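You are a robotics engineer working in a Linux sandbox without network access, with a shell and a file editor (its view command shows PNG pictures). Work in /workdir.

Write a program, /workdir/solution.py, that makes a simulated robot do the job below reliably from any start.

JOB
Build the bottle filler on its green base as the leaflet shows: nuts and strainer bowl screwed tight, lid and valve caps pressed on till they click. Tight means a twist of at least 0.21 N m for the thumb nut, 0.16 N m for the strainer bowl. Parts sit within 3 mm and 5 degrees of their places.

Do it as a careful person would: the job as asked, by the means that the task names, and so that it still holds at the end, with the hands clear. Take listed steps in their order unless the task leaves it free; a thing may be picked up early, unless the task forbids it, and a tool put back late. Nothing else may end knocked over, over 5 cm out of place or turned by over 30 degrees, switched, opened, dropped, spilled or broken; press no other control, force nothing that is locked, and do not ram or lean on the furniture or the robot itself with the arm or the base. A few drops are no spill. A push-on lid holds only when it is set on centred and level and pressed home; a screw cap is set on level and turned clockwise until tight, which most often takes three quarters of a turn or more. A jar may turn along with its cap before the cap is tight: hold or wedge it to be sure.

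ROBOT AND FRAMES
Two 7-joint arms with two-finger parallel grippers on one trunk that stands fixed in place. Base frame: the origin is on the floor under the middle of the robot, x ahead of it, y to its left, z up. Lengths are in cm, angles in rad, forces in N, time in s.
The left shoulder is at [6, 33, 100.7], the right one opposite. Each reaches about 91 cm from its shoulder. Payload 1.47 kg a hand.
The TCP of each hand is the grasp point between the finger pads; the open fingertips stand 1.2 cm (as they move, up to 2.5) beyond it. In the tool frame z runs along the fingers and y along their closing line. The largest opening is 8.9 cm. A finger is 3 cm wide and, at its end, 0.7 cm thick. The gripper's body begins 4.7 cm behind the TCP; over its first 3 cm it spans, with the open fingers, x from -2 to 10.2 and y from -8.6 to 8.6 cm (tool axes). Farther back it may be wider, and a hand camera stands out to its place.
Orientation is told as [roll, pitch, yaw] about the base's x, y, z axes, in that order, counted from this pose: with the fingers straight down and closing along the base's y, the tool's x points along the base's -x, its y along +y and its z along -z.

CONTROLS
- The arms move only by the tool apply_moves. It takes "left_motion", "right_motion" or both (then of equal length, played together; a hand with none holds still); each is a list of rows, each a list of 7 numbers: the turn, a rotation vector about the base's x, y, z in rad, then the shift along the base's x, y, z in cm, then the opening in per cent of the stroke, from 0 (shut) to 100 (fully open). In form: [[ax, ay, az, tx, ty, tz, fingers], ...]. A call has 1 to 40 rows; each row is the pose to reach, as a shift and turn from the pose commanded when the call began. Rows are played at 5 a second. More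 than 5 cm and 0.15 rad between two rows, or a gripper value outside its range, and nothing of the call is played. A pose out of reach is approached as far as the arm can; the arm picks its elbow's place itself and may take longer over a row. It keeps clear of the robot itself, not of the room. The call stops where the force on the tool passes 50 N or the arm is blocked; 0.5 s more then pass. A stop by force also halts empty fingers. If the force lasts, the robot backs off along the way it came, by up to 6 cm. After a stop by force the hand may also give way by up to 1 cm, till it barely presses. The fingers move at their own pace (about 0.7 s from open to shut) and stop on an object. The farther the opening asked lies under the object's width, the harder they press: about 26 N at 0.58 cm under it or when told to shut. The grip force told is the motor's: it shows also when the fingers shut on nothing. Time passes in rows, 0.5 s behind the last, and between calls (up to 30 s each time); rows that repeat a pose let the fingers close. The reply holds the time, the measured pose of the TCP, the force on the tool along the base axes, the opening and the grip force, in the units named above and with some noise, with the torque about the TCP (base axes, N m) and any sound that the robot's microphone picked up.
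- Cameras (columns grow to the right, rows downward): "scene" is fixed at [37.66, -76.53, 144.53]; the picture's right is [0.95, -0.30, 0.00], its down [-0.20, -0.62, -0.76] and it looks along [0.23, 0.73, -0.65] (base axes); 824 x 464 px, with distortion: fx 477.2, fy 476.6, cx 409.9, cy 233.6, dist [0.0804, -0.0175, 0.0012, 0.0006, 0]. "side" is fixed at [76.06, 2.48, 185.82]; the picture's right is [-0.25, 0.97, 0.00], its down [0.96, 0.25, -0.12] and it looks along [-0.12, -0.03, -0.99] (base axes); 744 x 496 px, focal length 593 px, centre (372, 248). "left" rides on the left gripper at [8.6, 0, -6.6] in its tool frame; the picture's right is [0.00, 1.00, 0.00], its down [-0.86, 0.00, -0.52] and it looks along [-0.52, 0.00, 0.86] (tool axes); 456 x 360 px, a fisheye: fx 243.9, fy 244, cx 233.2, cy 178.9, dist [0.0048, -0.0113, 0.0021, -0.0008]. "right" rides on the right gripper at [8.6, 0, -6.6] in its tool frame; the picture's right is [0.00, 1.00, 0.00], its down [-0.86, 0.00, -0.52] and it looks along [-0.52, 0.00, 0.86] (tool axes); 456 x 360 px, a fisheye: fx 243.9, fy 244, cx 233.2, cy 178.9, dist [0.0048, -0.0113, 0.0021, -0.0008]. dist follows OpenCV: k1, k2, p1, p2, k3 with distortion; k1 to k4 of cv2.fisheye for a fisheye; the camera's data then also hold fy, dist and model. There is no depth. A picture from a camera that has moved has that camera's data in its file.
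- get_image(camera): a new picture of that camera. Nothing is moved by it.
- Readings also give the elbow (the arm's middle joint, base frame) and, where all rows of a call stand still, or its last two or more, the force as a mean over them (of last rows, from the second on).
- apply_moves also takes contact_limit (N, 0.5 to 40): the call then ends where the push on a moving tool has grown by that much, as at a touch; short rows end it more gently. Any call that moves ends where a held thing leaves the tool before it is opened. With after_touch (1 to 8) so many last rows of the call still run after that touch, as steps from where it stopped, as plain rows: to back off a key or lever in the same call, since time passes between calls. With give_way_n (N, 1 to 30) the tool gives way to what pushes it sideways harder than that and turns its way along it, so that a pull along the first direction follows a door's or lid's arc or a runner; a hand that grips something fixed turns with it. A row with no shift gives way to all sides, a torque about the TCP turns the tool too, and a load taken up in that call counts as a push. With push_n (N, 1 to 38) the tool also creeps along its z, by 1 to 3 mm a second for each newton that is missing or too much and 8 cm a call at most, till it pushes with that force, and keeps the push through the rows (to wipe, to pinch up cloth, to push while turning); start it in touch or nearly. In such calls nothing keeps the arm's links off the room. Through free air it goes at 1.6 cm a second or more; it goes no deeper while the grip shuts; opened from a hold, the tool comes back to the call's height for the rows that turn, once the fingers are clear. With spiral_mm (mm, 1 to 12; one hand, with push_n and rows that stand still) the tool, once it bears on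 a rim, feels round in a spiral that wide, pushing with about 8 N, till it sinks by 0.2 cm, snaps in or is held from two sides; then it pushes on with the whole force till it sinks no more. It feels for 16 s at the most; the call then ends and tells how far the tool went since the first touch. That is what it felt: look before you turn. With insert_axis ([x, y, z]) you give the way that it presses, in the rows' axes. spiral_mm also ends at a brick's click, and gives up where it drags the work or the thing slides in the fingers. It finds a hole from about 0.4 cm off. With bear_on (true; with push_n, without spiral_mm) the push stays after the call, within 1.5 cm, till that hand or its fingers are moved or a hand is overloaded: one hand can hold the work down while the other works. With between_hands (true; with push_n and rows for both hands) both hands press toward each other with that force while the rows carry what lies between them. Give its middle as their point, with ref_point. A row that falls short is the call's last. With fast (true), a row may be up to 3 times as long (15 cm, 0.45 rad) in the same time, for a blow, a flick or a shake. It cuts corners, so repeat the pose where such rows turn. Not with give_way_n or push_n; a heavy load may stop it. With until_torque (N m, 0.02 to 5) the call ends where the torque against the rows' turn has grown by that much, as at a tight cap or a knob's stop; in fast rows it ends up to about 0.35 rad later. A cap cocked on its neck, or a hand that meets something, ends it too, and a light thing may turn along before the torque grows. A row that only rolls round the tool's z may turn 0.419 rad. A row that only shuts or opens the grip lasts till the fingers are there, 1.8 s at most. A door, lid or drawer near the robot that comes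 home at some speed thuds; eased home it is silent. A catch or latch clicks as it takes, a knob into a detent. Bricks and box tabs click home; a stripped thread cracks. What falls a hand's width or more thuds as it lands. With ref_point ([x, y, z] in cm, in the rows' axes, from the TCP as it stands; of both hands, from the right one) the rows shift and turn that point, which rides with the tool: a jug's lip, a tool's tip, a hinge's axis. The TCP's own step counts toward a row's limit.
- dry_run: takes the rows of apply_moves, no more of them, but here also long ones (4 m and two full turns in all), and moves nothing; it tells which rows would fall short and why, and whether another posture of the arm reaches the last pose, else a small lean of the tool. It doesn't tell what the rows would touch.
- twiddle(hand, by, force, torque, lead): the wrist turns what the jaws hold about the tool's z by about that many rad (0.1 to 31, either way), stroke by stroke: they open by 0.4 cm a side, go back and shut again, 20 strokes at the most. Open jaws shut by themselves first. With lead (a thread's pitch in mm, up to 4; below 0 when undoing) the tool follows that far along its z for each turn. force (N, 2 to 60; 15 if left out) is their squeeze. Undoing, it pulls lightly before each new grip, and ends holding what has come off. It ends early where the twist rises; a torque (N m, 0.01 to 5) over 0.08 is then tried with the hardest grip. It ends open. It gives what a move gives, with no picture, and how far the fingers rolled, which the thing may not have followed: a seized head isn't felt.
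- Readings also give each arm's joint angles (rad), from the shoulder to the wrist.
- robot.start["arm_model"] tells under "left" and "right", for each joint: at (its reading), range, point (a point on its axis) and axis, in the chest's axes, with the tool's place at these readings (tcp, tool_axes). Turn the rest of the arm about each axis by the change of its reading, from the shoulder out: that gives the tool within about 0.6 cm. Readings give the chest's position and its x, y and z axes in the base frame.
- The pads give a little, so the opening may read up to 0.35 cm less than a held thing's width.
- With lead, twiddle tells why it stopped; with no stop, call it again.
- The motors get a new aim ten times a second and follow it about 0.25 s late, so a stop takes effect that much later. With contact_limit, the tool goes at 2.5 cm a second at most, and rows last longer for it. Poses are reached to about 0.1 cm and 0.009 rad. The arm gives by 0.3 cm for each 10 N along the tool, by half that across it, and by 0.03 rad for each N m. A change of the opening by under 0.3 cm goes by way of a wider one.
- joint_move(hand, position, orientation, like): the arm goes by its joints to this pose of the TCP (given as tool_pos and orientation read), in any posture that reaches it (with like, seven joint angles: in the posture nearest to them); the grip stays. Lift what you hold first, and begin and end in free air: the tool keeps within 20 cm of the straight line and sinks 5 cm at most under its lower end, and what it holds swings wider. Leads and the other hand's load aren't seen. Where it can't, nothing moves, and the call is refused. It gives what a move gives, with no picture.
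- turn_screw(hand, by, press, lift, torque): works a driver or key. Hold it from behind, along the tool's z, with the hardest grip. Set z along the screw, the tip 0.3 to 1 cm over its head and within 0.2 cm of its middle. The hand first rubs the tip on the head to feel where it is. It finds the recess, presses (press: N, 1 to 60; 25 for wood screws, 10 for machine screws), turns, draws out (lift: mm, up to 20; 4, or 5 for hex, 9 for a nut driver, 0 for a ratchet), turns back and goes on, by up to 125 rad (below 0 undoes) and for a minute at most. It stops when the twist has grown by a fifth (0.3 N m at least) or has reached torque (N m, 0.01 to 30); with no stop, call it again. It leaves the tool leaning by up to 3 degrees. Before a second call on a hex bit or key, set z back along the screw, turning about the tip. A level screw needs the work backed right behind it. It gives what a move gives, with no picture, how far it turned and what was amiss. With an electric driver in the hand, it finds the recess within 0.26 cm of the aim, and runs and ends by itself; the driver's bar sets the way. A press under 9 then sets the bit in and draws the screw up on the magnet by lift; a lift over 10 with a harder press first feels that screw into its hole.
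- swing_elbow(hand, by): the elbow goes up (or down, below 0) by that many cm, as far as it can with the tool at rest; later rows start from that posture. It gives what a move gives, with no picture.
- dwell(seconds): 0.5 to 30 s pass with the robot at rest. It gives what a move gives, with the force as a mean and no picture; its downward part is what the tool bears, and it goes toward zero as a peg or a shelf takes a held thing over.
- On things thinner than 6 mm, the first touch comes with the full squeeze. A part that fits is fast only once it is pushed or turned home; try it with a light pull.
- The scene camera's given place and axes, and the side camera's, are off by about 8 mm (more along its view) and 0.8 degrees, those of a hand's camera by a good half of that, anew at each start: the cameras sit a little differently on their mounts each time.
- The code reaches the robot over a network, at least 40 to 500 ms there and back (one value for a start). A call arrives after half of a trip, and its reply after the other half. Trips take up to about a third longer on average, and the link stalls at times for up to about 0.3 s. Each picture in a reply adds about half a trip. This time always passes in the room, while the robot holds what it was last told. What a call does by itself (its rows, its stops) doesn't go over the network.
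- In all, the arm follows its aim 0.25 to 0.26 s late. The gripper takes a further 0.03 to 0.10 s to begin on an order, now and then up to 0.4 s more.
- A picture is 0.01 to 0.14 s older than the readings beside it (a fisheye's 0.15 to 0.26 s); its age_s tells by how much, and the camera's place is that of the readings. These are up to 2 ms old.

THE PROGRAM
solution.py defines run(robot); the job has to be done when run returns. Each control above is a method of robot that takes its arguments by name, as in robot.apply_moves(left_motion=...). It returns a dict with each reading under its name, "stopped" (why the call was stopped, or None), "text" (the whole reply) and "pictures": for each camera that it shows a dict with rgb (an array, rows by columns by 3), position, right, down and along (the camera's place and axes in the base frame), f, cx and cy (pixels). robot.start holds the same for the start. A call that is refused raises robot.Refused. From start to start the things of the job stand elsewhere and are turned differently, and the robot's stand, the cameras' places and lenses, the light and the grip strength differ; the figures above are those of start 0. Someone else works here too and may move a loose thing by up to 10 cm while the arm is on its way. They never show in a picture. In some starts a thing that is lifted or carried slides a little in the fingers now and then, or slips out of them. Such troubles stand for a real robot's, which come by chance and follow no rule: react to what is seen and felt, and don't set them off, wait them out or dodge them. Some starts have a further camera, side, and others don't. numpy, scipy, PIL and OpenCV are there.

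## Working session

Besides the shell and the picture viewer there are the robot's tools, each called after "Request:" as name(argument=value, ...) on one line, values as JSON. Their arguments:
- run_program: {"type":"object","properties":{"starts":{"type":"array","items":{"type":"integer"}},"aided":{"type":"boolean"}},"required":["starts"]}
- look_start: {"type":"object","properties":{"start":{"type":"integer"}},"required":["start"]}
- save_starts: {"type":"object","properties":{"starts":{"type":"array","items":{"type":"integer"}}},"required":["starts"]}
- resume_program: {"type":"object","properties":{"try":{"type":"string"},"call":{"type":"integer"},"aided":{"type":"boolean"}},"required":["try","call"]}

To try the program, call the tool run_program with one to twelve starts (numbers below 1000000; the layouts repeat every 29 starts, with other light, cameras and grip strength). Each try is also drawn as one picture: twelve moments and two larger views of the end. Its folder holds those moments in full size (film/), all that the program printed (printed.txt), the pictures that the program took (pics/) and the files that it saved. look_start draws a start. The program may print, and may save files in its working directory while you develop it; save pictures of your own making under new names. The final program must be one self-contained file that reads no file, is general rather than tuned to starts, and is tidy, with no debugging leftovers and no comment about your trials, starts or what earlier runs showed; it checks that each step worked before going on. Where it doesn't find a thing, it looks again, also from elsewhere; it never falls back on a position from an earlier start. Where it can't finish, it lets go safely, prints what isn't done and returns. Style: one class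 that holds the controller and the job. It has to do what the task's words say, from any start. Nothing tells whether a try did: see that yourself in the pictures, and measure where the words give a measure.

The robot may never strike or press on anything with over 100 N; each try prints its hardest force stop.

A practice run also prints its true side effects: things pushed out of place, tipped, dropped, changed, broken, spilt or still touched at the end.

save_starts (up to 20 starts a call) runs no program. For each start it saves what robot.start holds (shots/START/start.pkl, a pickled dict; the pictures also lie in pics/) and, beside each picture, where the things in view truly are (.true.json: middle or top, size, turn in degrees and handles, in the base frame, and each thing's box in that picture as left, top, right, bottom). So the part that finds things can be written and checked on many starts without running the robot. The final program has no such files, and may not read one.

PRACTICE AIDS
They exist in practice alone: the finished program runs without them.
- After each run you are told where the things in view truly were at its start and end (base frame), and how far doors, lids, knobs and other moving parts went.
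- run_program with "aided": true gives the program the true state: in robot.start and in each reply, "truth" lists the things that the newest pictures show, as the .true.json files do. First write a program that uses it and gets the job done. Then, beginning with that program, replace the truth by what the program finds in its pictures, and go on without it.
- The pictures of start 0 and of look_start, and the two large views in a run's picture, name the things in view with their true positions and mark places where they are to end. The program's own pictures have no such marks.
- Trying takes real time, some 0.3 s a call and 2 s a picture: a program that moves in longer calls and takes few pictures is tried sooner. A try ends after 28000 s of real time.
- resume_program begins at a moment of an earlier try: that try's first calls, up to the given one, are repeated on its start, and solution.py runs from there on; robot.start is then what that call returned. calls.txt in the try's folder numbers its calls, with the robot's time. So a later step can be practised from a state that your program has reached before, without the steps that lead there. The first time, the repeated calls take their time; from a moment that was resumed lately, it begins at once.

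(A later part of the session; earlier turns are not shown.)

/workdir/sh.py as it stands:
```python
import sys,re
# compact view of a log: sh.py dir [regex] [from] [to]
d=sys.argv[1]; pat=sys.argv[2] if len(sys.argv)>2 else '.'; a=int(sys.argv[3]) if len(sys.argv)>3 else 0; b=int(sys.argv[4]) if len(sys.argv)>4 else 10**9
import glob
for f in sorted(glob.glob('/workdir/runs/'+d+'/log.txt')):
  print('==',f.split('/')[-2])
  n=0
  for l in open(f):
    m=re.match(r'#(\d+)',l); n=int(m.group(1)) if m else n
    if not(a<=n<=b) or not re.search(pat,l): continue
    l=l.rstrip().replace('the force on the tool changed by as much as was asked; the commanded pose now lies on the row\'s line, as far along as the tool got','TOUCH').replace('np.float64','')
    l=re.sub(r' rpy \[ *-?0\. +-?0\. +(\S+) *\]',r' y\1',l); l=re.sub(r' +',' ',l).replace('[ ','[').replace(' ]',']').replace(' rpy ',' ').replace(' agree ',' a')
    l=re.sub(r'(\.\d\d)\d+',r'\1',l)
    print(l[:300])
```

```bash
cd /workdir; cat src/b_see.py
```

```text
class BottleFiller:
    """Sees, moves the arms and does the job."""

    def __init__(self, robot):
        self.robot = robot
        self.reading = robot.start
        self.random = np.random.default_rng(0)
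        self.bench = 74.0
        self.region = (48, 92, -58, 56)
        self.things = []
        self.base = None
        self.done = 0
        self.arm_error = {hand: np.zeros(3) for hand in HANDS}
        self.mount = {hand: inverse(self.measured(hand)) @ self.camera_pose(robot.start["pictures"][hand])
                      for hand in HANDS}
        self.aim = {hand: self.measured(hand) for hand in HANDS}
        self.samples = {hand: 1 for hand in HANDS}
        self.shoulder = {hand: np.add(robot.start["chest position"], SHOULDERS[hand]) for hand in HANDS}
        self.opening = {hand: STROKE for hand in HANDS}
        self.held = None
        self.snapped = False

    # ---------------------------------------------------------------- pictures

    def measured(self, hand):
        roll, tilt, yaw = np.degrees(self.reading[hand + "_orientation"])
        return tool_frame(self.reading[hand + "_tool_pos"] + self.arm_error[hand], yaw, tilt, roll)

    @staticmethod
    def camera_pose(picture):
        axes = np.array([picture["right"], picture["down"], picture["along"]]).T
        return nudge([*picture["position"], *Rotation.from_matrix(axes).as_rotvec()])

    def look(self, hand):
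        picture = self.robot.get_image(camera=hand)["pictures"][hand]
        told = shifted(self.measured(hand), -self.arm_error[hand])
        return self.make_view(hand, picture, told, self.reading[hand + "_grip_width"])

    def make_view(self, hand, picture, told, opening):
        """A picture prepared for use. told is the hand's pose as the robot told it."""
        rgb = np.asarray(picture["rgb"], np.float32)
        rows, columns = np.indices(rgb.shape[:2])
        u, v = (columns - picture["cx"]) / picture["f"], (rows - picture["cy"]) / picture["f"]
        angle = np.hypot(u, v)
        lit = angle < 0.95
        lit[:4] = lit[-4:] = lit[:, :4] = lit[:, -4:] = False
        view = Record(hand=hand, lens=picture, told=told, lit=lit,
                      rays=np.stack([u, v, np.cos(angle) / np.sinc(angle / np.pi)], -1),
                      fingers=np.array(hand_solids(opening)[:11], float),
                      tone=cv2.GaussianBlur(np.sqrt(rgb * 255), (0, 0), 0.6))
        wood = self.on_bench(self.ground(view)) & self.open_pixels(view)
        view.colours = self.sort_colours(rgb, wood if wood.sum() > 300 else lit)
        return view

    @staticmethod
    def sort_colours(rgb, wood):
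        """Masks of the parts' colours, judged against the bench's wood so that the light doesn't matter."""
        ratio = np.log(cv2.GaussianBlur(rgb, (0, 0), 0.7) + 6)
        tint = ratio - ratio.mean(2, keepdims=True)
        odd = np.linalg.norm(tint[wood] - np.median(tint[wood], axis=0), axis=1)
        ratio -= np.median(ratio[wood][odd <= np.median(odd)], axis=0)
        light, red, blue = ratio.mean(2), ratio[..., 0] - ratio[..., 1], ratio[..., 2] - ratio[..., 1]
        white = (light > 0.02) & (blue > 0.07) & (red > -0.2) & (red < -0.02)
        return {"red": (red > 0.3) & (blue > 0.04),
                "orange": (red > 0.24) & (blue < -0.02) & (red > -0.45 * blue),
                "brass": (blue < -0.35) & (red < -0.45 * blue),
                "brown": (red > 0.08) & (red < 0.4) & (blue < -0.05) & (light < -0.1),
                "green": (red < -0.24) & (blue < 0.18),
                "blue": (red < -0.2) & (blue > 0.37),
                "pale": (red < -0.13) & (blue > 0.17) & (blue < 0.52) & (light > -0.6),
                "dark": (light < -0.33) & (np.abs(red + 0.08) < 0.14) & ((blue > 0.05) | (light < -1.1)),
                "steel": (np.abs(red + 0.06) < 0.16) & (blue > 0.045) & (light > -0.3),
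                "white": white,
                "paper": cv2.morphologyEx(white.astype(np.uint8), cv2.MORPH_CLOSE, np.ones((15, 15))) > 0}

    def tool(self, view):
        """Where the hand was when its camera took the picture."""
        return shifted(view.told, self.arm_error[view.hand])

    def eye(self, view):
        return self.tool(view) @ self.mount[view.hand]

    def ground(self, view):
        """Where the ray of each pixel meets the plane of the bench."""
        eye = self.eye(view)
        rays = view.rays @ eye[:3, :3].T
        return eye[:3, 3] + rays * (self.bench - eye[2, 3]) / np.minimum(rays[..., 2:], -0.01)

    @staticmethod
    def on_bench(points):
        return (np.abs(points[..., :2] - (FRONT + 20, 0)) < (19.5, 54)).all(-1)

    def project(self, view, points):
        x, y, z = np.moveaxis(place(inverse(self.eye(view)), points), -1, 0)
        across = np.sqrt(x * x + y * y) + 1e-9
        angle = np.arctan2(across, z)
        lens, square = view.lens, np.minimum(angle, 1.3) ** 2
        k1, k2, k3, k4 = lens["dist"]
        bent = angle * (1 + square * (k1 + square * (k2 + square * (k3 + square * k4)))) / across
        return np.stack([lens["f"] * x * bent + lens["cx"], lens["fy"] * y * bent + lens["cy"]], -1)

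    @staticmethod
    def pick_pixels(mask, pixels):
        pixels = np.rint(pixels).astype(int)
        return mask[np.clip(pixels[..., 1], 0, mask.shape[0] - 1), np.clip(pixels[..., 0], 0, mask.shape[1] - 1)]

    def in_sight(self, view, points, of):
        """Which points of a thing the camera sees past the fingers and other things. The bowl shows what it holds."""
        eye = self.eye(view)[:3, 3]
        seen = self.pick_pixels(view.lit, self.project(view, points))
        blocks = [(view.fingers, self.tool(view), 0.12)]
        blocks += [(thing.kind.solids, thing.pose, -0.05) for thing in self.things
                   if thing is not of and not thing.missed and not (thing.kind is BOWL and of.kind is STRAINER)]
        for solids, pose, grow in blocks:
            back = inverse(pose)
            seen &= blocked(solids, place(back, eye), place(back, points), grow) == 0
        return seen

    # ---------------------------------------------------------------- measuring by edges

    def visible_edges(self, view, thing, pose):
        """The thing's edges and outlines that this view shows, in the thing's frame."""
        if thing.trace is not None:
            return thing.trace
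        eye = place(inverse(pose), self.eye(view)[:3, 3])
        edges, away = [thing.kind.edges], np.hypot(eye[0], eye[1])
        for radius, z0, z1 in thing.kind.walls:
            for side in (-1, 1) if away > 1.5 * radius else ():
                angle = np.arctan2(eye[1], eye[0]) + side * np.arccos(radius / away)
                x, y = radius * np.cos(angle), radius * np.sin(angle)
                edges.append(line((x, y, z0), (x, y, z1), 0.25))
        edges = np.vstack(edges)
        shown = blocked(thing.kind.solids, eye, edges[:, :3], -0.16) == 0
        return edges[shown & self.in_sight(view, place(pose, edges[:, :3]), thing)]

    def edge_profiles(self, view, edges, pose, reach):
        """The picture's contrast across each edge point, in half pixels out to reach on both sides."""
        pixels = self.project(view, place(pose, edges[:, :3]))
        along = self.project(view, place(pose, edges[:, :3] + 0.02 * edges[:, 3:])) - pixels
        along /= np.linalg.norm(along, axis=1, keepdims=True) + 1e-9
        across = along[:, ::-1] * (-1, 1)
        steps = np.arange(-2 * reach - 1, 2 * reach + 2) / 2
        tone = 0
        for side in (-1, 0, 1):
            at = ((pixels + side * along)[:, None] + across[:, None] * steps[:, None]).astype(np.float32)
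            tone = tone + cv2.remap(view.tone, at[..., 0], at[..., 1], cv2.INTER_LINEAR) / 3
        return pixels, across, np.linalg.norm(tone[:, 2:] - tone[:, :-2], axis=2)

    def match_edges(self, view, edges, pose, reach):
        """The nearest clear edge of the picture for each point: pixel, normal and whether there is one."""
        pixels, across, contrast = self.edge_profiles(view, edges, pose, reach)
        steps = np.arange(-2 * reach + 1, 2 * reach) / 2
        before, here, after = contrast[:, :-2], contrast[:, 1:-1], contrast[:, 2:]
        peaks = here * (here >= np.maximum(before, after)) * (here > 3) * np.exp(-1.4 * (steps / reach) ** 2)
        best = np.arange(len(edges)), peaks.argmax(1)
        bend = before[best] - 2 * here[best] + after[best] - 1e-9
        offset = steps[best[1]] + np.clip(0.25 * (before[best] - after[best]) / bend, -0.5, 0.5)
        return pixels + across * offset[:, None], across, peaks.max(1) > 0

    def fit(self, views, thing, doubt, axes=None, start=None, loyal=0.0):
        """Fits a thing's edges to pictures. doubt says how far it may have shifted and turned along
        the axes (the base's, at the thing's middle, unless given). Returns the pose and the share of
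        its edge points that agree. A pose away from the start has to agree better by loyal."""
        start = thing.pose if start is None else start
        axes = frame(place(start, thing.kind.solids[0, :3])) if axes is None else axes
        free = np.diag(doubt)[np.flatnonzero(doubt)]
        local = inverse(axes) @ start

        def posed(amounts):
            return axes @ nudge(amounts @ free) @ local

        def sighted(amounts):
            seen = [(view, self.visible_edges(view, thing, posed(amounts))) for view in views]
            return [(view, edges) for view, edges in seen if len(edges) >= 12]

        def gather(measure, seen, amounts, reach):
            parts = [measure(view, edges, posed(amounts), reach) for view, edges in seen]
            return [np.concatenate(part) for part in zip(*parts)]

        def slopes(seen, amounts, across):
            poses = [posed(amounts + step) for step in np.vstack([0 * amounts, 0.01 * np.eye(len(free))])]
            pixels = np.hstack([self.project(view, [place(pose, edges[:, :3]) for pose in poses])
                                for view, edges in seen])
            return ((pixels[1:] - pixels[0]) * across).sum(2).T / 0.01, pixels[0]

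        def sampled(amounts):
            for scale in (1.0, 0.4, 0.15):
                seen = sighted(amounts)
                if not seen:
                    break
                _, across, contrast = gather(self.edge_profiles, seen, amounts, 24)
                slope, _ = slopes(seen, amounts, across)
                blur = max(0.6, scale * np.median(np.linalg.norm(slope, axis=1)) / 5)
                contrast = gaussian_filter1d(contrast / (contrast + 15), 2 * blur, axis=1)
                trials = scale * self.random.normal(size=(300 * len(free), len(free)))
                trials[0] = 0
                steps = np.clip(np.rint(48 + 2 * trials @ slope.T).astype(int), 0, 96)
                score = contrast[np.arange(len(slope)), steps].mean(1) - 0.003 * ((amounts + trials) ** 2).sum(1)
                amounts = amounts + trials[score.argmax()]
            return amounts

        def refined(amounts):
            seen = sighted(amounts)
            if not seen:
                return Record(pose=start, agree=0.0, count=0)
            for reach in (3, 2, 2):
                found, across, good = gather(self.match_edges, seen, amounts, reach)
                for _ in range(3):
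                    slope, pixels = slopes(seen, amounts, across)
                    miss = ((found - pixels) * across).sum(1)
                    weight = good / (1 + (miss / 0.7) ** 2)
                    normal = slope.T @ (slope * weight[:, None]) + np.eye(len(free))
                    amounts = amounts + np.linalg.solve(normal, slope.T @ (weight * miss) - amounts)
            return Record(pose=posed(amounts), agree=np.mean(good & (np.abs(miss) < 1.1)), count=len(miss))

        near, far = refined(np.zeros(len(free))), refined(sampled(np.zeros(len(free))))
        return far if far.agree > near.agree + loyal else near

    def fit_standing(self, views, thing):
        """Fits a thing that keeps its height and its lean."""
        size, turn = max(0.35, thing.kind.solids[0, 4] / 25), 0.03 * (thing.kind.turns is not None)
        if thing.kind.width and 10 < lean_of(thing.pose) < 170:
            size, turn = 0.5, 0.1
        doubt = np.array([size, size, 0, 0, 0, turn])
        return self.fit(views, thing, doubt, start=self.fit(views, thing, doubt).pose)

    def fit_shifted(self, views, thing):
        """Fits a standing thing. A long one shows nearly the same edges when it is shifted along itself."""
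        first = best = self.fit_standing(views, thing)
        for shift in np.arange(-10, 11, 1.25) if thing.kind.solids[0, 4] > 5 and not thing.sunk else ():
            other = self.fit(views, thing, np.array([0.4, 0.4, 0, 0, 0, 0.02]), start=first.pose @ frame((0, shift, 0)))
            if other.agree > max(best.agree, first.agree + 0.04) and other.count > 0.7 * first.count:
                best = other
        return best

    def traced(self, view, thing, pose):
        """The edges that this view shows of the thing near the pose, just where it shows them."""
        edges = self.visible_edges(view, thing, pose)
        found, across, good = self.match_edges(view, edges, pose, 2)
        points, along = place(pose, edges[:, :3]), edges[:, 3:] @ pose[:3, :3].T
        sideways = np.cross(along, points - self.eye(view)[:3, 3])
        sideways /= np.linalg.norm(sideways, axis=1, keepdims=True)
        pixels = self.project(view, points)
        rate = ((self.project(view, points + 0.01 * sideways) - pixels) * across).sum(1) / 0.01
        points += sideways * (((found - pixels) * across).sum(1) / rate)[:, None]
        return np.hstack([place(inverse(thing.pose), points), along @ thing.pose[:3, :3]])[good]

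    def colour_share(self, view, thing, pose):
        """How much of the thing's patch has its colour in this view; None if the view hardly shows it."""
        core = place(pose, thing.kind.core)
        shown = self.in_sight(view, core, thing)
        if shown.mean() < 0.5:
            return None
        return self.pick_pixels(view.colours[thing.kind.colour], self.project(view, core[shown])).mean()

    # ---------------------------------------------------------------- finding by colour

    def open_pixels(self, view):
        """The pixels that show neither the fingers nor a known thing."""
        covers = [(view.fingers, self.tool(view))]
        covers += [(thing.kind.solids, thing.pose) for thing in self.things if not thing.missed]
        mask = view.lit.astype(np.uint8)
        for solids, pose in covers:
            for solid in solids:
                pixels = self.project(view, place(pose, hull(tuple(solid))))
                if self.pick_pixels(view.lit, pixels).any():
                    cv2.fillConvexPoly(mask, cv2.convexHull(np.rint(pixels).astype(np.int32)), 0)
        return mask > 0

    def spots(self, views, sort, rest, yaws):
        """Poses on the bench where the views show a patch of this sort's colour and size, best first."""
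        step = max(0.3, sort.solids[0, 3] / 15)
        near, far, right, left = self.region
        near += 24 * (sort is LEAFLET)
        grid = np.mgrid[near:far:step, right:left:step, self.bench:self.bench + 0.5].reshape(3, -1).T
        core, halo = place(rest, sort.core), place(rest, sort.halo)
        middle = core[core[:, 2] < core[:, 2].min() + 9].mean(0)
        masks = [self.open_pixels(view) for view in views]
        masks = [(view, clear, view.colours[sort.colour] & clear) for view, clear in zip(views, masks)]
        votes = [self.pick_pixels(cv2.blur(colour.astype(np.float32), (15, 15)), self.project(view, grid + middle))
                 for view, _, colour in masks]
        grid = grid[np.argsort(-np.sum(votes, 0))[:min(4000, (np.max(votes, 0) > 0.25).sum())]]
        if not len(grid):
            return []

        def score(at, yaw, thin=1):
            turn = frame(turn=(0, 0, yaw))
            inner, outer = at[:, None] + place(turn, core[::thin]), at[:, None, None] + place(turn, halo[:, ::thin])
            hits = total = most = 0
            for view, clear, colour in masks:
                inside, around = self.project(view, inner), self.project(view, outer)
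                shown = self.pick_pixels(clear, inside).mean(1)
                weight = shown / np.linalg.norm(at - self.eye(view)[:3, 3], axis=1) ** 4
                spill = self.pick_pixels(colour, around).all(1).mean(1)
                hits = hits + weight * (self.pick_pixels(colour, inside).mean(1) - spill)
                total, most = total + weight * shown, np.maximum(most, shown)
            return hits / (total + 1e-12) * np.minimum(1, most / (0.4 if sort is LEAFLET else 0.7))

        rough = np.array([score(grid, yaw, len(core) // 12 | 1) for yaw in yaws[::2]])
        turns, rough = np.array(yaws[::2])[rough.argmax(0)], rough.max(0)
        found = []
        while rough.max() > 0.4 and len(found) < 6:
            best = rough.argmax()
            close = np.linalg.norm(grid - grid[best], axis=1) < max(1.6 * sort.solids[0, 3], 0.5 * sort.solids[0, 4])
            at = grid[close][np.argsort(-rough[close])[:80]]
            tried = [yaw for yaw in yaws if abs(yaw - turns[best]) < 7]
            fine = np.array([score(at, yaw) for yaw in tried])
            row = fine.max(1).argmax()
            found.append((fine.max(), frame(at[fine[row] > fine.max() - 0.02].mean(0), (0, 0, tried[row]))))
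            rough[close] = 0
        return sorted(found, key=lambda spot: -spot[0])

    def candidates(self, views, sort, count):
        """The likeliest poses of such things standing on the bench, each with a score from colour and edges."""
        rest = resting(sort, sort.leans[0])
        if sort.turns is None:
            yaws = (0,)
        else:
            yaws = np.arange(-33, 34, 3) if sort.width is None else np.arange(-90, 90, 3)
        found = []
        for score, spot in self.spots(views, sort, rest, yaws)[:count]:
            if score < 0.45:
                break
            nearest = sorted(views, key=lambda view: np.linalg.norm(self.eye(view)[:2, 3] - spot[:2, 3]))[:3]
            for turn in (0, 180) if sort is MANIFOLD else (0,):
                result = self.fit_standing(nearest, new_thing(sort, spot @ frame(turn=(0, 0, turn)) @ rest))
                self.note("candidate", sort.name, score, result)
                if result.agree > 0.4 and score + result.agree > (1.65 if sort is MANIFOLD else 1.1):
                    found.append((score + 2 * result.agree, result.pose))
        return found

    def find(self, views, sort, count):
        """Adds things of this sort from the views until count of them are known. Says whether they are."""
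        def wanted():
            return count - len(self.all_of(sort))

        found = self.candidates(views, sort, wanted() + 1) if wanted() else []
        for _, pose in sorted(found, key=lambda candidate: -candidate[0]):
            inside = place(pose, np.vstack([sort.core, sort.solids[:, :3]]))
            if wanted() and all(distance(other.kind.solids, place(inverse(other.pose), inside)).min() > -0.3
                                for other in self.things):
                self.things.append(new_thing(sort, pose))
        return not wanted()

    def all_of(self, sort, built=None):
        return [thing for thing in self.things if thing.kind is sort and built in (None, thing.built)]

    # ---------------------------------------------------------------- finding what has fallen

    def backdrop(self, view, colour):
        """For every third pixel: how far it sees until it meets something known, and whether that is a thing
        against which this colour would stand out."""
        eye, ground, colour = self.eye(view)[:3, 3], self.ground(view)[1::3, 1::3], colour[1::3, 1::3]
        covers = [(view.fingers, self.tool(view))]
        covers += [(thing.kind.solids, thing.pose) for thing in self.things if not thing.missed]
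        shares = [np.where(self.on_bench(ground), 0, 1e-6)]
        for solids, pose in covers:
            back = inverse(pose)
            shares.append(blocked(solids, place(back, eye), place(back, ground).reshape(-1, 3), 0.15).reshape(colour.shape))
        front, plain = np.argmax(shares, 0), view.lit[1::3, 1::3].copy()
        for index, share in enumerate(shares):
            shown = (front == index) & (share > 0) & plain
            if colour[shown].sum() > (0.2 if index else 0.04) * shown.sum():
                plain &= cv2.dilate(shown.astype(np.uint8), np.ones((3, 3))) == 0
        return np.linalg.norm(ground - eye, axis=2) * (1 - np.max(shares, 0)), plain

    def colour_votes(self, views, sort, points):
        """How far the views agree that there is something of this sort's colour at each point, from -1 to 1."""
        votes, count = 0, 1
        for view in views:
            colour = view.colours[sort.colour]
            depth, plain = self.backdrop(view, colour)
            pixels = self.project(view, points)
            third = (pixels - 1) / 3
            seen = self.pick_pixels(plain, third) & self.pick_pixels(view.lit, pixels)
            seen &= np.linalg.norm(points - self.eye(view)[:3, 3], axis=-1) < self.pick_pixels(depth, third) + 0.3
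            votes, count = votes + seen * self.pick_pixels(cv2.blur(2.0 * colour - 1, (3, 3)), pixels), count + seen
        return votes / count

    def guesses(self, views, sort):
        """Rough poses, at any height and lean, in which such a thing fills what the views show of its colour.
        Each comes with its score, and with whether it is one of the thing's rests."""
        corner, step = np.array([FRONT - 6, -WALL, self.bench - 0.75]), 0.5
        grid = corner + step * np.moveaxis(np.indices((100, 240, 52)), 0, -1)
        votes = self.colour_votes(views, sort, grid)
        votes[:, :, 0] = -1
        shell = sort.shell[:120]
        inner, outer = (shell[:, :3] + by * shell[:, 3:] - sort.middle for by in (-0.25, 0.8))

        def score(turns, middles):
            def at(points):
                cells = np.rint((points @ turns.transpose(0, 2, 1) + (middles - corner)[:, None]) / step).astype(int)
                return votes.flat[np.ravel_multi_index(np.moveaxis(cells, -1, 0), votes.shape, mode="clip")]

            weight = np.clip(turns[:, 2] @ shell[:, 3:].T + (0 if sort.colour in ("white", "steel") else 1.2), 0, 1)
            filled = (at(inner) * weight).sum(1) / (0.5 * weight.sum(1) + 10)
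            return filled - np.maximum(at(outer), 0).mean(1) - 0.01 * (middles[:, 2] - self.bench)

        def rests(count):
            angles = np.column_stack([self.random.choice(sort.leans, count), 360 * self.random.random(count)])
            return angles, Rotation.from_euler("yz", angles, degrees=True).as_matrix()

        def pose_of(turn, middle):
            return nudge([*middle, *Rotation.from_matrix(turn).as_rotvec()]) @ frame(-sort.middle)

        odds, found = np.maximum(votes, 1e-3).ravel() ** 6, []
        turns = np.vstack([rests(15000)[1], Rotation.random(15000, self.random).as_matrix()])
        middles = grid.reshape(-1, 3)[self.random.choice(len(odds), len(turns), p=odds / odds.sum())]
        middles -= (turns @ inner[self.random.integers(len(inner), size=len(turns)), :, None])[..., 0]
        scores = score(turns, middles)
        for _ in range(5):
            near = np.linalg.norm(middles - middles[scores.argmax()], axis=1) < 1 + sort.half.max()
            turn, middle, rank = turns[near], middles[near], scores[near]
            scores[near] = -9
            for spread in 0.75 ** np.arange(7):
                kept = self.random.choice(np.argsort(-rank)[:25], 1500)
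                noise = spread * self.random.normal(size=(1500, 6))
                turn = Rotation.from_rotvec(noise[:, :3] * 0.8 / (2 + sort.half.max())).as_matrix() @ turn[kept]
                middle = middle[kept] + 0.6 * noise[:, 3:]
                rank = score(turn, middle)
            best, turn, middle = rank.max(), turn[rank.argmax()], middle[rank.argmax()]
            found += [(best, pose_of(turn * flip, middle), False) for flip in FLIPS[:2 if sort.turns is None else 4]]
            angles, turn = rests(12000)
            middle = middle + self.random.normal(size=(len(turn), 3)) * (0.3 + sort.half.max() / 15)
            rank, bins = score(turn, middle), angles[:, 0] + angles[:, 1] // 30 * (sort.turns is not None or angles[:, 0] % 180 > 0)
            for index in (np.where(bins == each, rank, -9).argmax() for each in np.unique(bins)):
                found.append((rank[index], pose_of(turn[index], middle[index]), True))
        best = max(guess[0] for guess in found)
        return sorted((guess for guess in found if guess[0] > max(0.1, 0.6 * best)), key=lambda guess: -guess[0])

    def fit_guess(self, views, sort, pose, at_rest):
        """Fits a rough pose to the pictures. A rest keeps its lean, and lies on the bench if it comes near it."""
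        thing, leaning = new_thing(sort, pose), 0.15 * (not at_rest)
        turning = 0.15 * (sort.turns is not None or 1 < lean_of(pose) < 179)
        doubt = np.array([0.4, 0.4, 0.4, leaning, leaning, turning])
        pose = self.fit(views, thing, doubt).pose
        over_bench = place(pose, sort.skin)[:, 2].min() - self.bench
        if at_rest and over_bench < 0.5:
            pose, doubt[2] = shifted(pose, -over_bench * UP), 0
        if sort.turns is None:
            pose = frame(pose[:3, 3], (0, lean_of(pose), np.degrees(np.arctan2(pose[1, 2], pose[0, 2]))))
        return self.fit(views, thing, 0.6 * doubt, start=pose)

    def find_anyhow(self, views, thing):
        """The pose that the views bear out best for a missed thing, however it lies, or None. A pose counts
        for less if the thing would float or sink into something there."""
        sort, tried, results = thing.kind, [], []
        for score, pose, at_rest in self.guesses(views, sort):
            alike = [np.abs(step_to(pose, other) * (2, 2, 2, 1, 1, 1)).max() < 0.5 for other, rest in tried if rest == at_rest]
            if len(tried) < 40 and not any(alike):
                tried.append((pose, at_rest))
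                result = self.fit_guess(views, sort, pose, at_rest)
                gap = self.gaps(result.pose, sort.solids, sort.skin, thing).min()
                result.worth = result.agree + 0.05 * at_rest - 0.3 * max(0.0, abs(gap) - 0.25)
                result.score, result.at_rest = score, at_rest
                results.append(result)
        results.sort(key=lambda result: (0.6 - result.worth - 0.1 * result.score) * np.sqrt(result.count))
        self.results = results
        self.note("anyhow", thing.kind.name, len(results), *results[:1])
        return results[0].pose if results and results[0].worth > 0.6 and results[0].count > 50 else None

    # ---------------------------------------------------------------- calibration

    def calibrate(self, views):
        """Finds the base's pose, how each camera really sits on its hand, and how far the arms disagree."""
        base, mount, matches = self.base, self.mount, []
        for view in views:
            result = self.fit([view], base, np.array([0.7, 0.7, 0.7, 0, 0, 0.01]))
            result = self.fit([view], base, np.array([0.2, 0.2, 0.3, 0.01, 0.01, 0.01]), start=result.pose)
            self.note('view', view.hand, result)
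            if result.agree > 0.5 and result.count > 60:
                edges = self.visible_edges(view, base, result.pose)
                matches.append((view, edges, *self.match_edges(view, edges, result.pose, 2)))

        def misses(values):
            base.pose = frame(values[:3], (0, 0, values[3]))
            self.mount = {"left": mount["left"] @ nudge(values[4:10]), "right": mount["right"] @ nudge(values[10:16])}
            self.arm_error = dict(zip(HANDS, (values[16:], -values[16:])))
            parts = [values[4:] / ([1.0, 1.0, 1.0, 0.02, 0.02, 0.02] * 2 + [0.3] * 3)]
            for view, edges, found, across, good in matches:
                parts.append(((self.project(view, place(base.pose, edges[:, :3])) - found) * across).sum(1)[good])
            return np.concatenate(parts)

        values = np.array([*base.pose[:3, 3], yaw_of(base.pose)] + [0.0] * 15)
        sizes = [1.0] * 4 + [1.0, 1.0, 1.0, 0.02, 0.02, 0.02] * 2 + [1.0] * 3
        for scale in (3.0, 0.6, 0.5, 0.5):
            values = least_squares(misses, values, loss="cauchy", f_scale=scale, x_scale=sizes).x
            misses(values)
            matches = [(view, edges, *self.match_edges(view, edges, base.pose, 2)) for view, edges, *_ in matches]
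        self.bench = values[2]
        self.note('calibration', values, np.median(np.abs(misses(values))))
        return all(sum(match[0].hand == hand for match in matches) >= 3 for hand in HANDS)
```

```bash
cd /workdir; python3 sh.py '028_start*' 'slipped|left the tool|found|heard:.*(thud|fall|land)' | cut -c1-260
```

```text
== 028_start47
== 028_start48
#90 > stopped in row 2 (left hand): the held thing left the tool; the commanded pose is now the measured one
The bottle nest slipped out of the fingers.
#90 167s slipped bottle nest [64.73 29.89 77.97] y2.7 {T[0.97 1.81 -2.57] y3 t0}
#111 201s found bottle nest [65.75 31.19 74.] y-174.6 {T[-0.05 0.01 -0.] y5 t0}
#151 > stopped in row 3 (left hand): the held thing left the tool; the commanded pose is now the measured one
The bottle slipped out of the fingers.
#151 283s slipped bottle [79.76 30.02 80.35] [-0.1 0. 0.1] {T[-0.06 -0.03 -4.75] y20 t0}
#171 314s found bottle [85.18 35.99 75.5] [-141.2 90. 0.] {T[0.01 -0.06 -0.] y-38 t90}
#453 > heard: thud, thud | stopped in row 17 (left hand): the held thing left the tool; the commanded pose is now the measured one
The thumb nut slipped out of the fingers.
#453 962s slipped thumb nut [67.3 -5.16 93.33] [-0.1 0.4 7.9]
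== 028_start49
#365 746s found thumb nut [60.3 23.5 74.04] y0. {T[0. 0. -0.09] y63 t0}
== 028_start50
#183 > stopped in row 9 (left hand): the held thing left the tool; the commanded pose is now the measured one
The thumb nut slipped out of the fingers.
#183 312s slipped thumb nut [65.78 24.94 77.73] [-0. -0.1 0.1]
#226 397s found thumb nut [76.79 22.28 74.02] y0. {T[0.01 0.02 -0.07] y5 t0}
The column slipped out of the fingers.
#315 564s slipped column [70.38 -14.98 81.5] [0.1 0.1 0.3] {T[2.6 -7.61 -2.2] y0 t0}
#347 638s found column [70.05 -19.41 75.26] [-7.5 -47.9 -90.8] {T[-0.05 -0.03 -0.] y0 t48}
#685 > heard: thud, thud | stopped in row 10 (right hand): the held thing left the tool; the commanded pose is now the measured one
The valve cap slipped out of the fingers.
#685 1618s slipped valve cap [64.17 -19.29 96.3] [0.2 0.5 1.9]
#686 > heard: thud
== 028_start51
== 028_start52
#113 > stopped in row 2 (left hand): the held thing left the tool; the commanded pose is now the measured one
The bottle slipped out of the fingers.
#113 194s slipped bottle [69.45 36.71 77.49] [-0. -0.1 -0.] {T[2.85 4.39 -1.99] y27 t0}
#129 215s found bottle [70.45 37.72 73.99] y0. {T[-0.05 -0.02 0.01] y27 t0}
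```

```bash
cd /workdir; python3 sh.py '02[2-7]_start*' 'slipped [a-z ]*\[|found' | cut -c1-200
```

```text
== 022_start25
#78 174s found drip pan [57.69 33.25 73.95] y15.4 {T[0.01 0.05 0.05] y16 t0}
#567 1565s slipped spout [73.01 -42.43 82.52] [-0.1 -0. -0.3] {T[0.09 0.12 -7.52] y-3 t0}
#578 1584s found spout [73.17 -42.29 74.95] y0. {T[-0.07 -0.01 0.05] y-12 t0}
== 022_start26
== 022_start27
== 022_start28
== 023_start26
#144 292s slipped bottle [69.76 3.19 81.34] y-0.
#158 315s found bottle [77.54 15.91 75.47] [65.1 90. 0.] {T[-0.07 0.11 0.03] y114 t90}
#169 341s slipped bottle [69.45 2.95 81.38] [-0.1 -0.1 -0.]
#180 356s found bottle [69.33 3. 75.77] y-0.1 {T[3.97 6.5 -0.77] y44 t0}
#192 380s found bottle [69.33 3. 75.77] y-0.1 {T[3.97 6.5 -0.77] y44 t0}
#204 404s found bottle [69.32 3.01 75.77] y-0.1 {T[3.98 6.49 -0.77] y44 t0}
#216 427s found bottle [69.3 2.96 75.77] y-0.1 {T[4. 6.54 -0.77] y44 t0}
#228 450s found bottle [69.29 2.99 75.77] y-0.1 {T[4.01 6.51 -0.77] y44 t0}
#240 471s found bottle [69.28 3.06 75.77] y-0.1 {T[4.02 6.44 -0.77] y44 t0}
#252 492s found bottle [49.94 7.99 75.47] [162.8 90. 0.]
#271 528s found bottle [75.12 9.68 73.97] y0. {T[-1.82 -0.18 1.03] y44 t0}
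#284 562s slipped column [64.15 -7.09 102.86] [-0.1 0.3 -39.9]
== 023_start27
#148 268s slipped bottle [70.56 0.05 81.5] [0.3 -0.2 -43.3] {T[-1.14 -8.15 -5.7] y-47 t0}
#165 293s found bottle [69.58 -2.24 75.82] y0.2 {T[-0.18 -5.86 -0.02] y-47 t0}
#183 326s found bottle [69.49 -2.41 75.82] y0.2 {T[-0.09 -5.69 -0.02] y-47 t0}
#199 355s found bottle [69.49 -2.43 75.82] y0.2 {T[-0.09 -5.67 -0.02] y-47 t0}
#215 385s found bottle [69.49 -2.51 75.82] y0.2 {T[-0.09 -5.59 -0.02] y-47 t0}
#231 416s found bottle [69.48 -2.5 75.82] y0.2 {T[-0.08 -5.6 -0.02] y-47 t0}
#247 445s found bottle [69.49 -2.44 75.82] y0.2 {T[-0.09 -5.66 -0.02] y-47 t0}
#263 473s found bottle [69.48 -2.42 75.82] y0.2 {T[-0.08 -5.68 -0.02] y-47 t0}
#279 501s found bottle [69.46 -2.44 75.82] y0.2 {T[-0.06 -5.66 -0.02] y-47 t0}
#294 530s slipped bottle [70.55 10.76 81.56] [0. -0.2 -24.5]
#308 548s found bottle [72.38 20.31 74.02] y0. {T[-0.08 -0.01 -0.02] y-9 t0}
#322 573s found bottle [69.47 -2.46 75.82] y0.2 {T[-0.07 -5.64 -0.02] y-47 t0}
#385 674s slipped thumb nut [59. -43.58 89.74] [0.2 -0.2 -7.9]
#402 699s found thumb nut [65.31 -28.3 75.54] [-93.1 90. 0.] {T[-0.07 0.15 0.16] y48 t136}
#414 726s slipped column [64.94 -2.45 84.93] [-0.1 -0.1 -53.2]
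#428 748s found column [74.3 -27.34 74.62] y1.7 {T[-1.3 4.84 -0.02] y0 t0}
#445 778s found column [73.74 -28.05 74.62] y-0.1 {T[-0.74 5.55 -0.02] y0 t0}
#571 986s found bottle [69.79 -2.42 75.82] y0.2 {T[-0.19 -5.58 -0.02] y-59 t0}
#587 1011s found bottle [69.78 -2.56 75.82] y0.2 {T[-0.18 -5.44 -0.02] y-59 t0}
#603 1036s found bottle [69.77 -2.55 75.82] y0.2 {T[-0.17 -5.45 -0.02] y-59 t0}
#619 1061s found bottle [69.74 -2.55 75.82] y0.2 {T[-0.14 -5.45 -0.02] y-59 t0}
#635 1086s found bottle [69.72 -2.61 75.82] y0.2 {T[-0.12 -5.39 -0.02] y-59 t0}
== 024_start29
#197 349s slipped thumb nut [67.69 25.5 77.01] [-0.1 -0.2 0.1]
#214 376s found thumb nut [68.49 25.13 74.01] y0. {T[0.01 -0.03 -0.06] y247 t180}
#295 516s slipped column [72.98 -22.38 79.37] [0.1 -0.1 1.1] {T[0.04 0. -4.77] y1 t0}
#306 533s found column [72.93 -22.55 74.61] y-0.1 {T[-0.03 0.05 -0.01] y0 t0}
#471 1091s found thumb nut [48.13 11.62 75.53] [-1.7 90. 0.]
#545 1203s found thumb nut [49.78 2.29 75.53] [-178.7 90. 0.]
#619 1316s found thumb nut [49.66 2.31 75.53] [-179.6 90. 0.]
#693 1435s found thumb nut [49.92 2.05 75.53] [-163.3 90. 0.]
#770 1564s found thumb nut [49.72 2.34 75.53] [179.6 90. 0.]
#847 1685s found thumb nut [49.93 2.39 75.53] [168.8 90. 0.]
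#920 1801s found thumb nut [48.5 -0.21 75.53] [-177. 90. 0.]
== 024_start30
#207 364s found thumb nut [47.76 16.14 75.54] [83.2 90. 0.]
#225 399s found thumb nut [77.02 4.14 74.02] y0. {T[-0.02 -0.04 -0.07] y0 t0}
== 024_start31
== 024_start32
#120 249s slipped bottle [68.28 3.65 81.41] [-0. 0.2 -14.2]
#134 275s found bottle [60.51 16.9 75.52] [-174.9 90. 0.] {T[0.08 0.04 -0.02] y-5 t90}
== 024_start33
== 024_start34
== 024_start35
== 024_start36
#598 1446s slipped valve cap [66.54 -24.45 96.39] [0.2 0.1 -9.3]
#613 1469s found valve cap [64.5 -34.43 75.44] [31.6 90. 0.] {T[-0.05 0.06 0.06] y-29 t90}
== 024_start37
== 024_start38
#600 1508s slipped valve cap [64.81 -19.28 96.47] [0.1 0.2 0.6]
#611 1526s found valve cap [66.43 -21.05 75.48] [-54.2 90. 0.] {T[-0.01 -0.06 0.02] y54 t90}
== 025_start1
== 025_start2
== 025_start3
== 025_start4
== 026_start1
#77 150s found drip pan [55.74 35.37 74.01] y-4.9 {T[-0.14 0.03 -0.01] y-7 t0}
#134 243s slipped bottle [78.38 17.43 81.53] [-0.1 0. 0.1] {T[0.02 7.06 -7.53] y-7 t0}
#158 285s found bottle [78.52 22.52 74.01] y-109.1 {T[-0.02 -0.02 -0.01] y-8 t0} [[78.52 22.52 74.01] y-109.1 a0.87 n 616]
#171 319s slipped thumb nut [72.52 13.38 87.84] [-0. -0.3 0.2]
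#195 361s slipped bottle [67.55 14.61 81.49] [-0. 0.3 0.3]
#209 382s found bottle [66.48 25.9 75.51] [-92.1 90. 0.] {T[-0.03 -0.09 -0.01] y-88 t90} [[66.48 25.9 75.51] [-92.1 90. 0.] a0.83 n 618]
#223 424s slipped column [68.61 -2.19 82.13] [0.2 0.1 -53.7]
#261 521s slipped valve cap [63.19 -17.46 87.64] [-0.1 -0.1 10.]
#282 554s found valve cap [55.95 -38.41 75.49] [26.5 90. 0.] {T[-0.04 -0.05 0.01] y-25 t90} [[55.95 -38.41 75.49] [26.5 90. 0.] a0.85 n 374]
#297 601s slipped spout [67.66 -33.77 86.84] [0.1 -0.1 -10.7]
#316 629s found spout [68.78 -42.17 74.17] [74.4 -44.8 -74.8] {T[0.03 -0.03 0.01] y5 t81} [[68.78 -42.17 74.17] [74.4 -44.8 -74.8] a0.87 n 333]
#328 658s slipped strainer [65.16 -4.91 90.91] [0.2 -0.2 -0.2]
#367 736s slipped lid [58.77 -34.35 82.32] [-0.2 0.3 -3.9]
#395 788s found lid [57.73 -47.12 74.01] y-154.8 [[57.73 -47.12 74.01] y-154.8 a0.94 n 688]
#409 828s slipped strainer bowl [65.91 -1.12 87.61] [-0.1 -0.1 18.8]
#438 881s found strainer bowl [62.33 -14.59 76.61] [90.4 90. 0.] [[62.33 -14.59 76.61] [90.4 90. 0.] a0.91 n 799]
#450 919s slipped manifold [57.76 2.24 80.51] [-0.1 0. 4.6] {T[-1.96 0.05 -6.51] y5 t0}
#464 938s found manifold [55.78 2.32 74.01] [-0.1 -0.1 5.2] {T[0.02 -0.02 -0.01] y5 t0} [[55.78 2.32 74.01] [-0.1 -0.1 5.2] a0.89 n 1080]
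#474 966s slipped bottle [69.12 29.27 81.55] [-0.1 0.1 -2.1] {T[5.87 2.72 -7.55] y-31 t0}
#488 986s found bottle [74.22 31.12 75.68] [92.4 -11.5 49.6] {T[-0.06 0.02 -0.01] y-40 t90} [[74.22 31.12 75.68] [92.4 -11.5 49.6] a0.81 n 624]
#499 1011s slipped column [73. -22.47 79.35] [-0.1 -0. 0.7] {T[-0. 0.06 -4.75] y0 t0}
#514 1035s slipped thumb nut [69.47 14.6 92.67] [0.2 -0.1 10.1]
#537 1075s found thumb nut [78.83 10.89 74.01] y-76.3 {T[-0.03 0.01 -0.06] y-19 t0} [[78.83 10.89 74.01] y-76.3 a0.91 n 381]
#551 1112s slipped spout [69.5 -9.48 91.39] [-0.1 -0.1 -49.8]
#571 1144s found spout [74.23 -16.57 74.26] [72.7 -54.1 -70.4] {T[-0.02 -0.12 -0.01] y202 t81} [[74.23 -16.57 74.26] [72.7 -54.1 -70.4] a0.94 n 333]
#585 1181s slipped valve cap [66.41 -21.9 80.83] [-0.2 0. 0.]
#608 1220s found valve cap [64.38 -31.68 74.01] y-140.1 {T[0.02 -0.02 -0.01] y10 t0} [[64.38 -31.68 74.01] y-140.1 a0.92 n 321]
== 026_start2
#72 143s slipped drip pan [69.18 2.04 79.92] [0.2 0.4 -0.3]
#116 218s found drip pan [64.08 11.62 74.01] y-1.6 {T[-0.18 -0.02 0.79] y-2 t19}
== 027_start39
#316 531s found manifold [55.62 2.08 73.98] y12.8 {T[-0.02 0.02 0.02] y13 t0}
== 027_start40
#111 206s found bottle nest [57.54 28.15 73.93] y164.1 {T[-0.04 -0.05 0.07] y-16 t0}
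#177 331s slipped bottle [70.24 0.26 81.17] [0.1 0.1 0.2] {T[-0.65 -8.35 -5.37] y257 t0}
#217 414s found bottle [74.3 8.76 75.72] [106.7 82.8 106.7] {T[-0.1 -0.07 -0.07] y0 t90}
== 027_start41
#76 171s slipped drip pan [69.58 -0.65 81.39] [1.4 0.1 0.3] {T[-0.08 -0.43 -6.09] y0 t2}
#96 207s found drip pan [69.72 -1.26 74.98] y-1.6 {T[-0.22 0.16 0.32] y0 t2}
#307 613s slipped column [72.96 -22.5 79.23] [0.1 -0.1 0.9] {T[0.06 0.02 -4.63] y1 t0}
#328 651s found column [73.04 -22.46 74.58] y-0.6 {T[-0.04 0.06 0.02] y0 t0}
== 027_start42
== 027_start43
#100 191s slipped bottle nest [66.01 37.98 87.55] [-0.2 0. 0.6]
#127 231s found bottle nest [64.07 40.22 73.99] y16.8 {T[-0.07 -0.02 0.01] y17 t0}
== 027_start44
== 027_start45
#251 497s found thumb nut [77.13 -8.57 73.98] y0. {T[-0.03 -0.03 -0.03] y29 t0}
== 027_start46
#463 1182s found strainer [57.46 -25.54 74.] y0. {T[-0.06 0.04 0.] y-5 t0}
```

```bash
cd /workdir; python3 sh.py '028_start49' '.' 335 366 | cut -c1-220; python3 sh.py '028_start50' '.' 306 420 | grep -v -E 'turned|confirm' | cut -c1-220
```

```text
== 028_start49
#336 > fingers rolled: 9.84 | strokes: 6 | stopped: the twist at the wrist rose to the torque asked for
#336 690s twiddle [69.48 14.56 93.34] ytr [142.1 -0.8 0.3] 4.58
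#338 > fingers rolled: 0.03 | strokes: 2 | stopped: the twist at the wrist rose to the torque asked for
#338 703s twiddle [69.42 14.55 93.32] ytr [136.9 -0.1 0.] 4.54
#343 708s placed thumb nut [69.45 14.48 90.59] y0.1 {T[0.05 0.02 -0.04] y0 t0} [[69.41 14.48 90.59] y0.1 a0.70 n 84] [[69.43 14.48 90.59] [-0. -2. 0.1] a0.82 n 84] [69.48 14.51 90.59] y0.1
#343 708s plan left thumb nut [65.43 25. 74.04] y0. {T[0.07 0.1 -0.09] y65 t0} [65.15 25.33 77.2] ytr [130. 25. 0.] [69.13 -12.2 94.51] ytr [140.3 25. 0.] 11.52
#346 717s confirm thumb nut [65.43 25. 74.04] y0. {T[-5.13 -1.5 -0.09] y63 t0} [[64.71 25.23 74.04] y0. a0.07 n 85] 0.00
#346 717s missed thumb nut [65.43 25. 74.04] y0. {T[-5.13 -1.5 -0.09] y63 t0} 0.00
#365 746s CASE thumb nut [65.43 25. 74.04] y0. {T[-5.13 -1.5 -0.09] y63 t0} 4
#365 746s anyhow thumb nut 19 [[60.3 23.5 74.04] y0. a0.89 n 346]
#365 746s found thumb nut [60.3 23.5 74.04] y0. {T[0. 0. -0.09] y63 t0}
#365 746s plan left thumb nut [60.3 23.5 74.04] y0. {T[0. 0. -0.09] y63 t0} [60.15 23.91 77.2] ytr [110. 25. -0.] [69.13 -12.2 94.51] ytr [140.3 25. 0.] 12.42
== 028_start50
#306 550s pick right column [72.95 -22.47 74.62] y0.4 {T[0.05 -0.03 -0.02] y0 t0}
#311 558s gripped 2.53 18.90 column [72.95 -22.47 74.62] y0.4 {T[0.05 -0.03 -0.02] y0 t0} [[73.75 -22.62 74.52] [-0.1 -3.8 0.3] a0.79 n 72]
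#313 560s held column [72.97 -22.63 79.31] [-0.1 -0. 0.3] {T[0.03 0.02 -0.01] y0 t0} 2.53 [0. 0. -0. 0.02 -0. -0.02] 0.88
The column slipped out of the fingers.
#315 564s slipped column [70.38 -14.98 81.5] [0.1 0.1 0.3] {T[2.6 -7.61 -2.2] y0 t0}
#332 591s CASE column [72.95 -22.47 74.62] y0.4 {T[-1.75 9.27 -2.22] y0 t48} 4
#332 591s anyhow column 9 [[65.63 -7.83 93.98] ytr [121. 21.6 -19.1] a0.30 n 333]
#347 638s CASE column [72.95 -22.47 74.62] y0.4 {T[-1.75 9.27 -2.22] y0 t48} 4
#347 638s anyhow column 8 [[70.05 -19.41 75.26] [-7.5 -47.9 -90.8] a0.84 n 530]
#347 638s found column [70.05 -19.41 75.26] [-7.5 -47.9 -90.8] {T[-0.05 -0.03 -0.] y0 t48}
#347 638s plan right column [70.05 -19.41 75.26] [-7.5 -47.9 -90.8] {T[-0.05 -0.03 -0.] y0 t48} [71. -15.73 81.29] ytr [262.7 9.8 -5.1] [62.5 -49.51 80.86] ytr [270. 58. 0.] 10.70
#353 666s pick right column [69.99 -19.35 75.26] [-7.5 -47.9 -91.2] {T[-0.04 -0.08 -0.] y0 t48}
#358 674s gripped 2.51 21.00 column [69.99 -19.35 75.26] [-7.5 -47.9 -91.2] {T[0.06 -0.08 -0.] y0 t48} [[70.08 -19.19 75.2] [-7.1 -47.2 -91.9] a0.60 n 88]
#360 676s held column [70.08 -19.35 76.76] [-7.2 -48. -91.8] {T[-0.04 -0.08 -0.01] y0 t48} 2.51 [0. -0. -0. 0. -0. -0.01] 0.86
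#363 684s held column [62.52 -47.55 76.89] [0.2 -0. -90.1] {T[-0. -0.06 -0.09] y1 t1} 2.51 [0. -0. -0. -0.31 -0. 0.25] 0.73
#366 687s held column [62.53 -47.58 74.89] [0.1 -0. -90.2] {T[-0.01 -0.12 0.31] y1 t1} 2.51 [-0. 0. -0. 0.02 -0.01 -0.03] 0.69
#368 690s down column [62.5 -47.53 73.69] [0.2 -0. -90.1] {T[0.02 -0.17 1.51] y1 t1} [-0.04 -0.15 -0.14 0. -0.03 -0.33] [-1.4, -0.9, 2.9]
#369 690s held column [62.5 -47.53 73.69] [0.2 -0. -90.1] {T[0.02 -0.17 0.31] y1 t1} 2.51 [-0. -0. 0. 0.02 -0.01 -0.03] 0.76
#373 697s placed column [62.5 -47.52 74.02] y0. {T[-0. -0.08 -0.02] y1 t0} [[62.49 -47.47 74.02] y0.2 a0.85 n 123] [[62.46 -47.51 73.92] [-0.2 0.1 0.4] a0.88 n 123] [62.5 -47.5 74.02] y0.
#373 697s plan right column [62.49 -47.47 74.02] y0.2 {T[0.01 -0.13 -0.02] y1 t0} [62.49 -47.47 87.11] ytr [180.2 0. 0.] [69.48 -12.48 88.11] ytr [180. 0. 0.] 5.10
#377 704s pick right column [62.44 -47.55 74.02] y1.6 {T[0.06 -0.05 -0.02] y1 t0}
#382 712s gripped 2.51 24.00 column [62.44 -47.55 74.02] y1.6 {T[0.06 0.05 -0.02] y2 t0} [[62.57 -47.52 73.83] [0. -1.2 1.6] a0.99 n 75]
#384 714s held column [62.44 -47.53 75.43] y1.6 {T[0.06 0.03 -0.03] y2 t0} 2.51 [0. 0. 0. -0. -0. -0.] 1.00
#387 720s held column [68.95 -15.18 81.51] [-0. -0.3 -0.1] {T[-0. 0.08 0.09] y0 t0} 2.51 [0. -0. 0. 0.05 -0. -0.05] 0.95
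#390 724s held column [69.61 -12.41 79.07] [-0.1 -0.2 -0.] {T[0.03 -0. -0.07] y0 t0} 2.51 [0. 0. -0. 0.05 -0. -0.04] 0.89
#392 > stopped in row 22 (right hand): TOUCH
#392 731s down column [69.5 -12.48 75.] [0.1 -0.2 -0.1] {T[0.14 0.1 4.] y0 t0} [0.11 -0.23 -0.07 0.01 -0. -0.02] [0.4, 1.2, -0.3]
#393 731s held column [69.5 -12.48 75.] [0.1 -0.2 -0.1] {T[0.04 -0. 0.] y0 t0} 2.51 [0. 0. -0. 0.02 0. -0.01] 0.83
#397 735s placed column [69.49 -12.48 75.02] y-0. {T[0.01 -0.02 -0.02] y0 t0} [[69.45 -12.51 75.02] y0.1 a0.89 n 110] [[69.56 -12.5 74.74] [0. -1.1 0.4] a0.95 n 110] [69.48 -12.48 75.02] y-0.
#397 735s plan left manifold [58.88 5.2 74.02] y5.3 {T[-0.08 -0. -0.02] y5 t0} [58.85 5.53 77.16] ytr [95.3 20. -0.] [69.5 1.35 91.16] ytr [89.8 20. 0.] 9.51
#403 746s pick left manifold [58.85 5.18 74.02] y5.4 {T[-0.05 0.02 -0.02] y5 t0}
#408 754s gripped 3.59 22.50 manifold [58.85 5.18 74.02] y5.4 {T[-0.15 0.02 -0.02] y5 t0} [[58.71 5.24 74.01] [0.5 -0.1 5.6] a0.70 n 133]
#410 756s held manifold [58.82 5.22 75.47] [-0. -0.1 5.6] {T[-0.02 -0.02 0.03] y5 t0} 3.59 [0. 0. -0. -0. -0. 0.] 0.97
#413 761s held manifold [64.13 3.09 93.41] [-0.1 -0.1 2.6] {T[-0.03 0.01 -0.01] y3 t0} 3.59 [-0. 0. -0. 0. -0. 0.] 0.96
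#416 766s held manifold [69.43 1.17 92.69] [-0. 0.2 -0.2] {T[-0.03 0.03 0.01] y0 t0} 3.59 [0. 0. 0. -0. 0. 0.01] 0.94
#418 > stopped in row 12 (left hand): TOUCH
#418 770s down manifold [69.42 0.97 90.82] [-0.2 0. -0.4] {T[-0.02 0.22 1.88] y0 t0} [-0.23 0. -0.23 -0.08 -0.05 2.8] [0.2, -0.4, -2.2]
#419 770s held manifold [69.42 0.97 90.82] [-0.2 0. -0.4] {T[-0.02 0.12 -0.02] y0 t5} 3.59 [-0. 4.71 0. 0.08 -0.01 0.01] 0.84
#420 > the left tool went since the first touch: [0.01, -0.23, -2.8] | stopped in row 2 (left hand): it sank and bears again, or is held from two sides; the commanded pose is now the measured one
#420 776s felt manifold [69.45 0.99 87.99] [0.7 0.3 0.] {T[-0.06 0.13 2.81] y0 t5} [0.7 0.33 0.19 -0.05 -0.03 -0.03] [-1.2, -0.5, -3.1]
```

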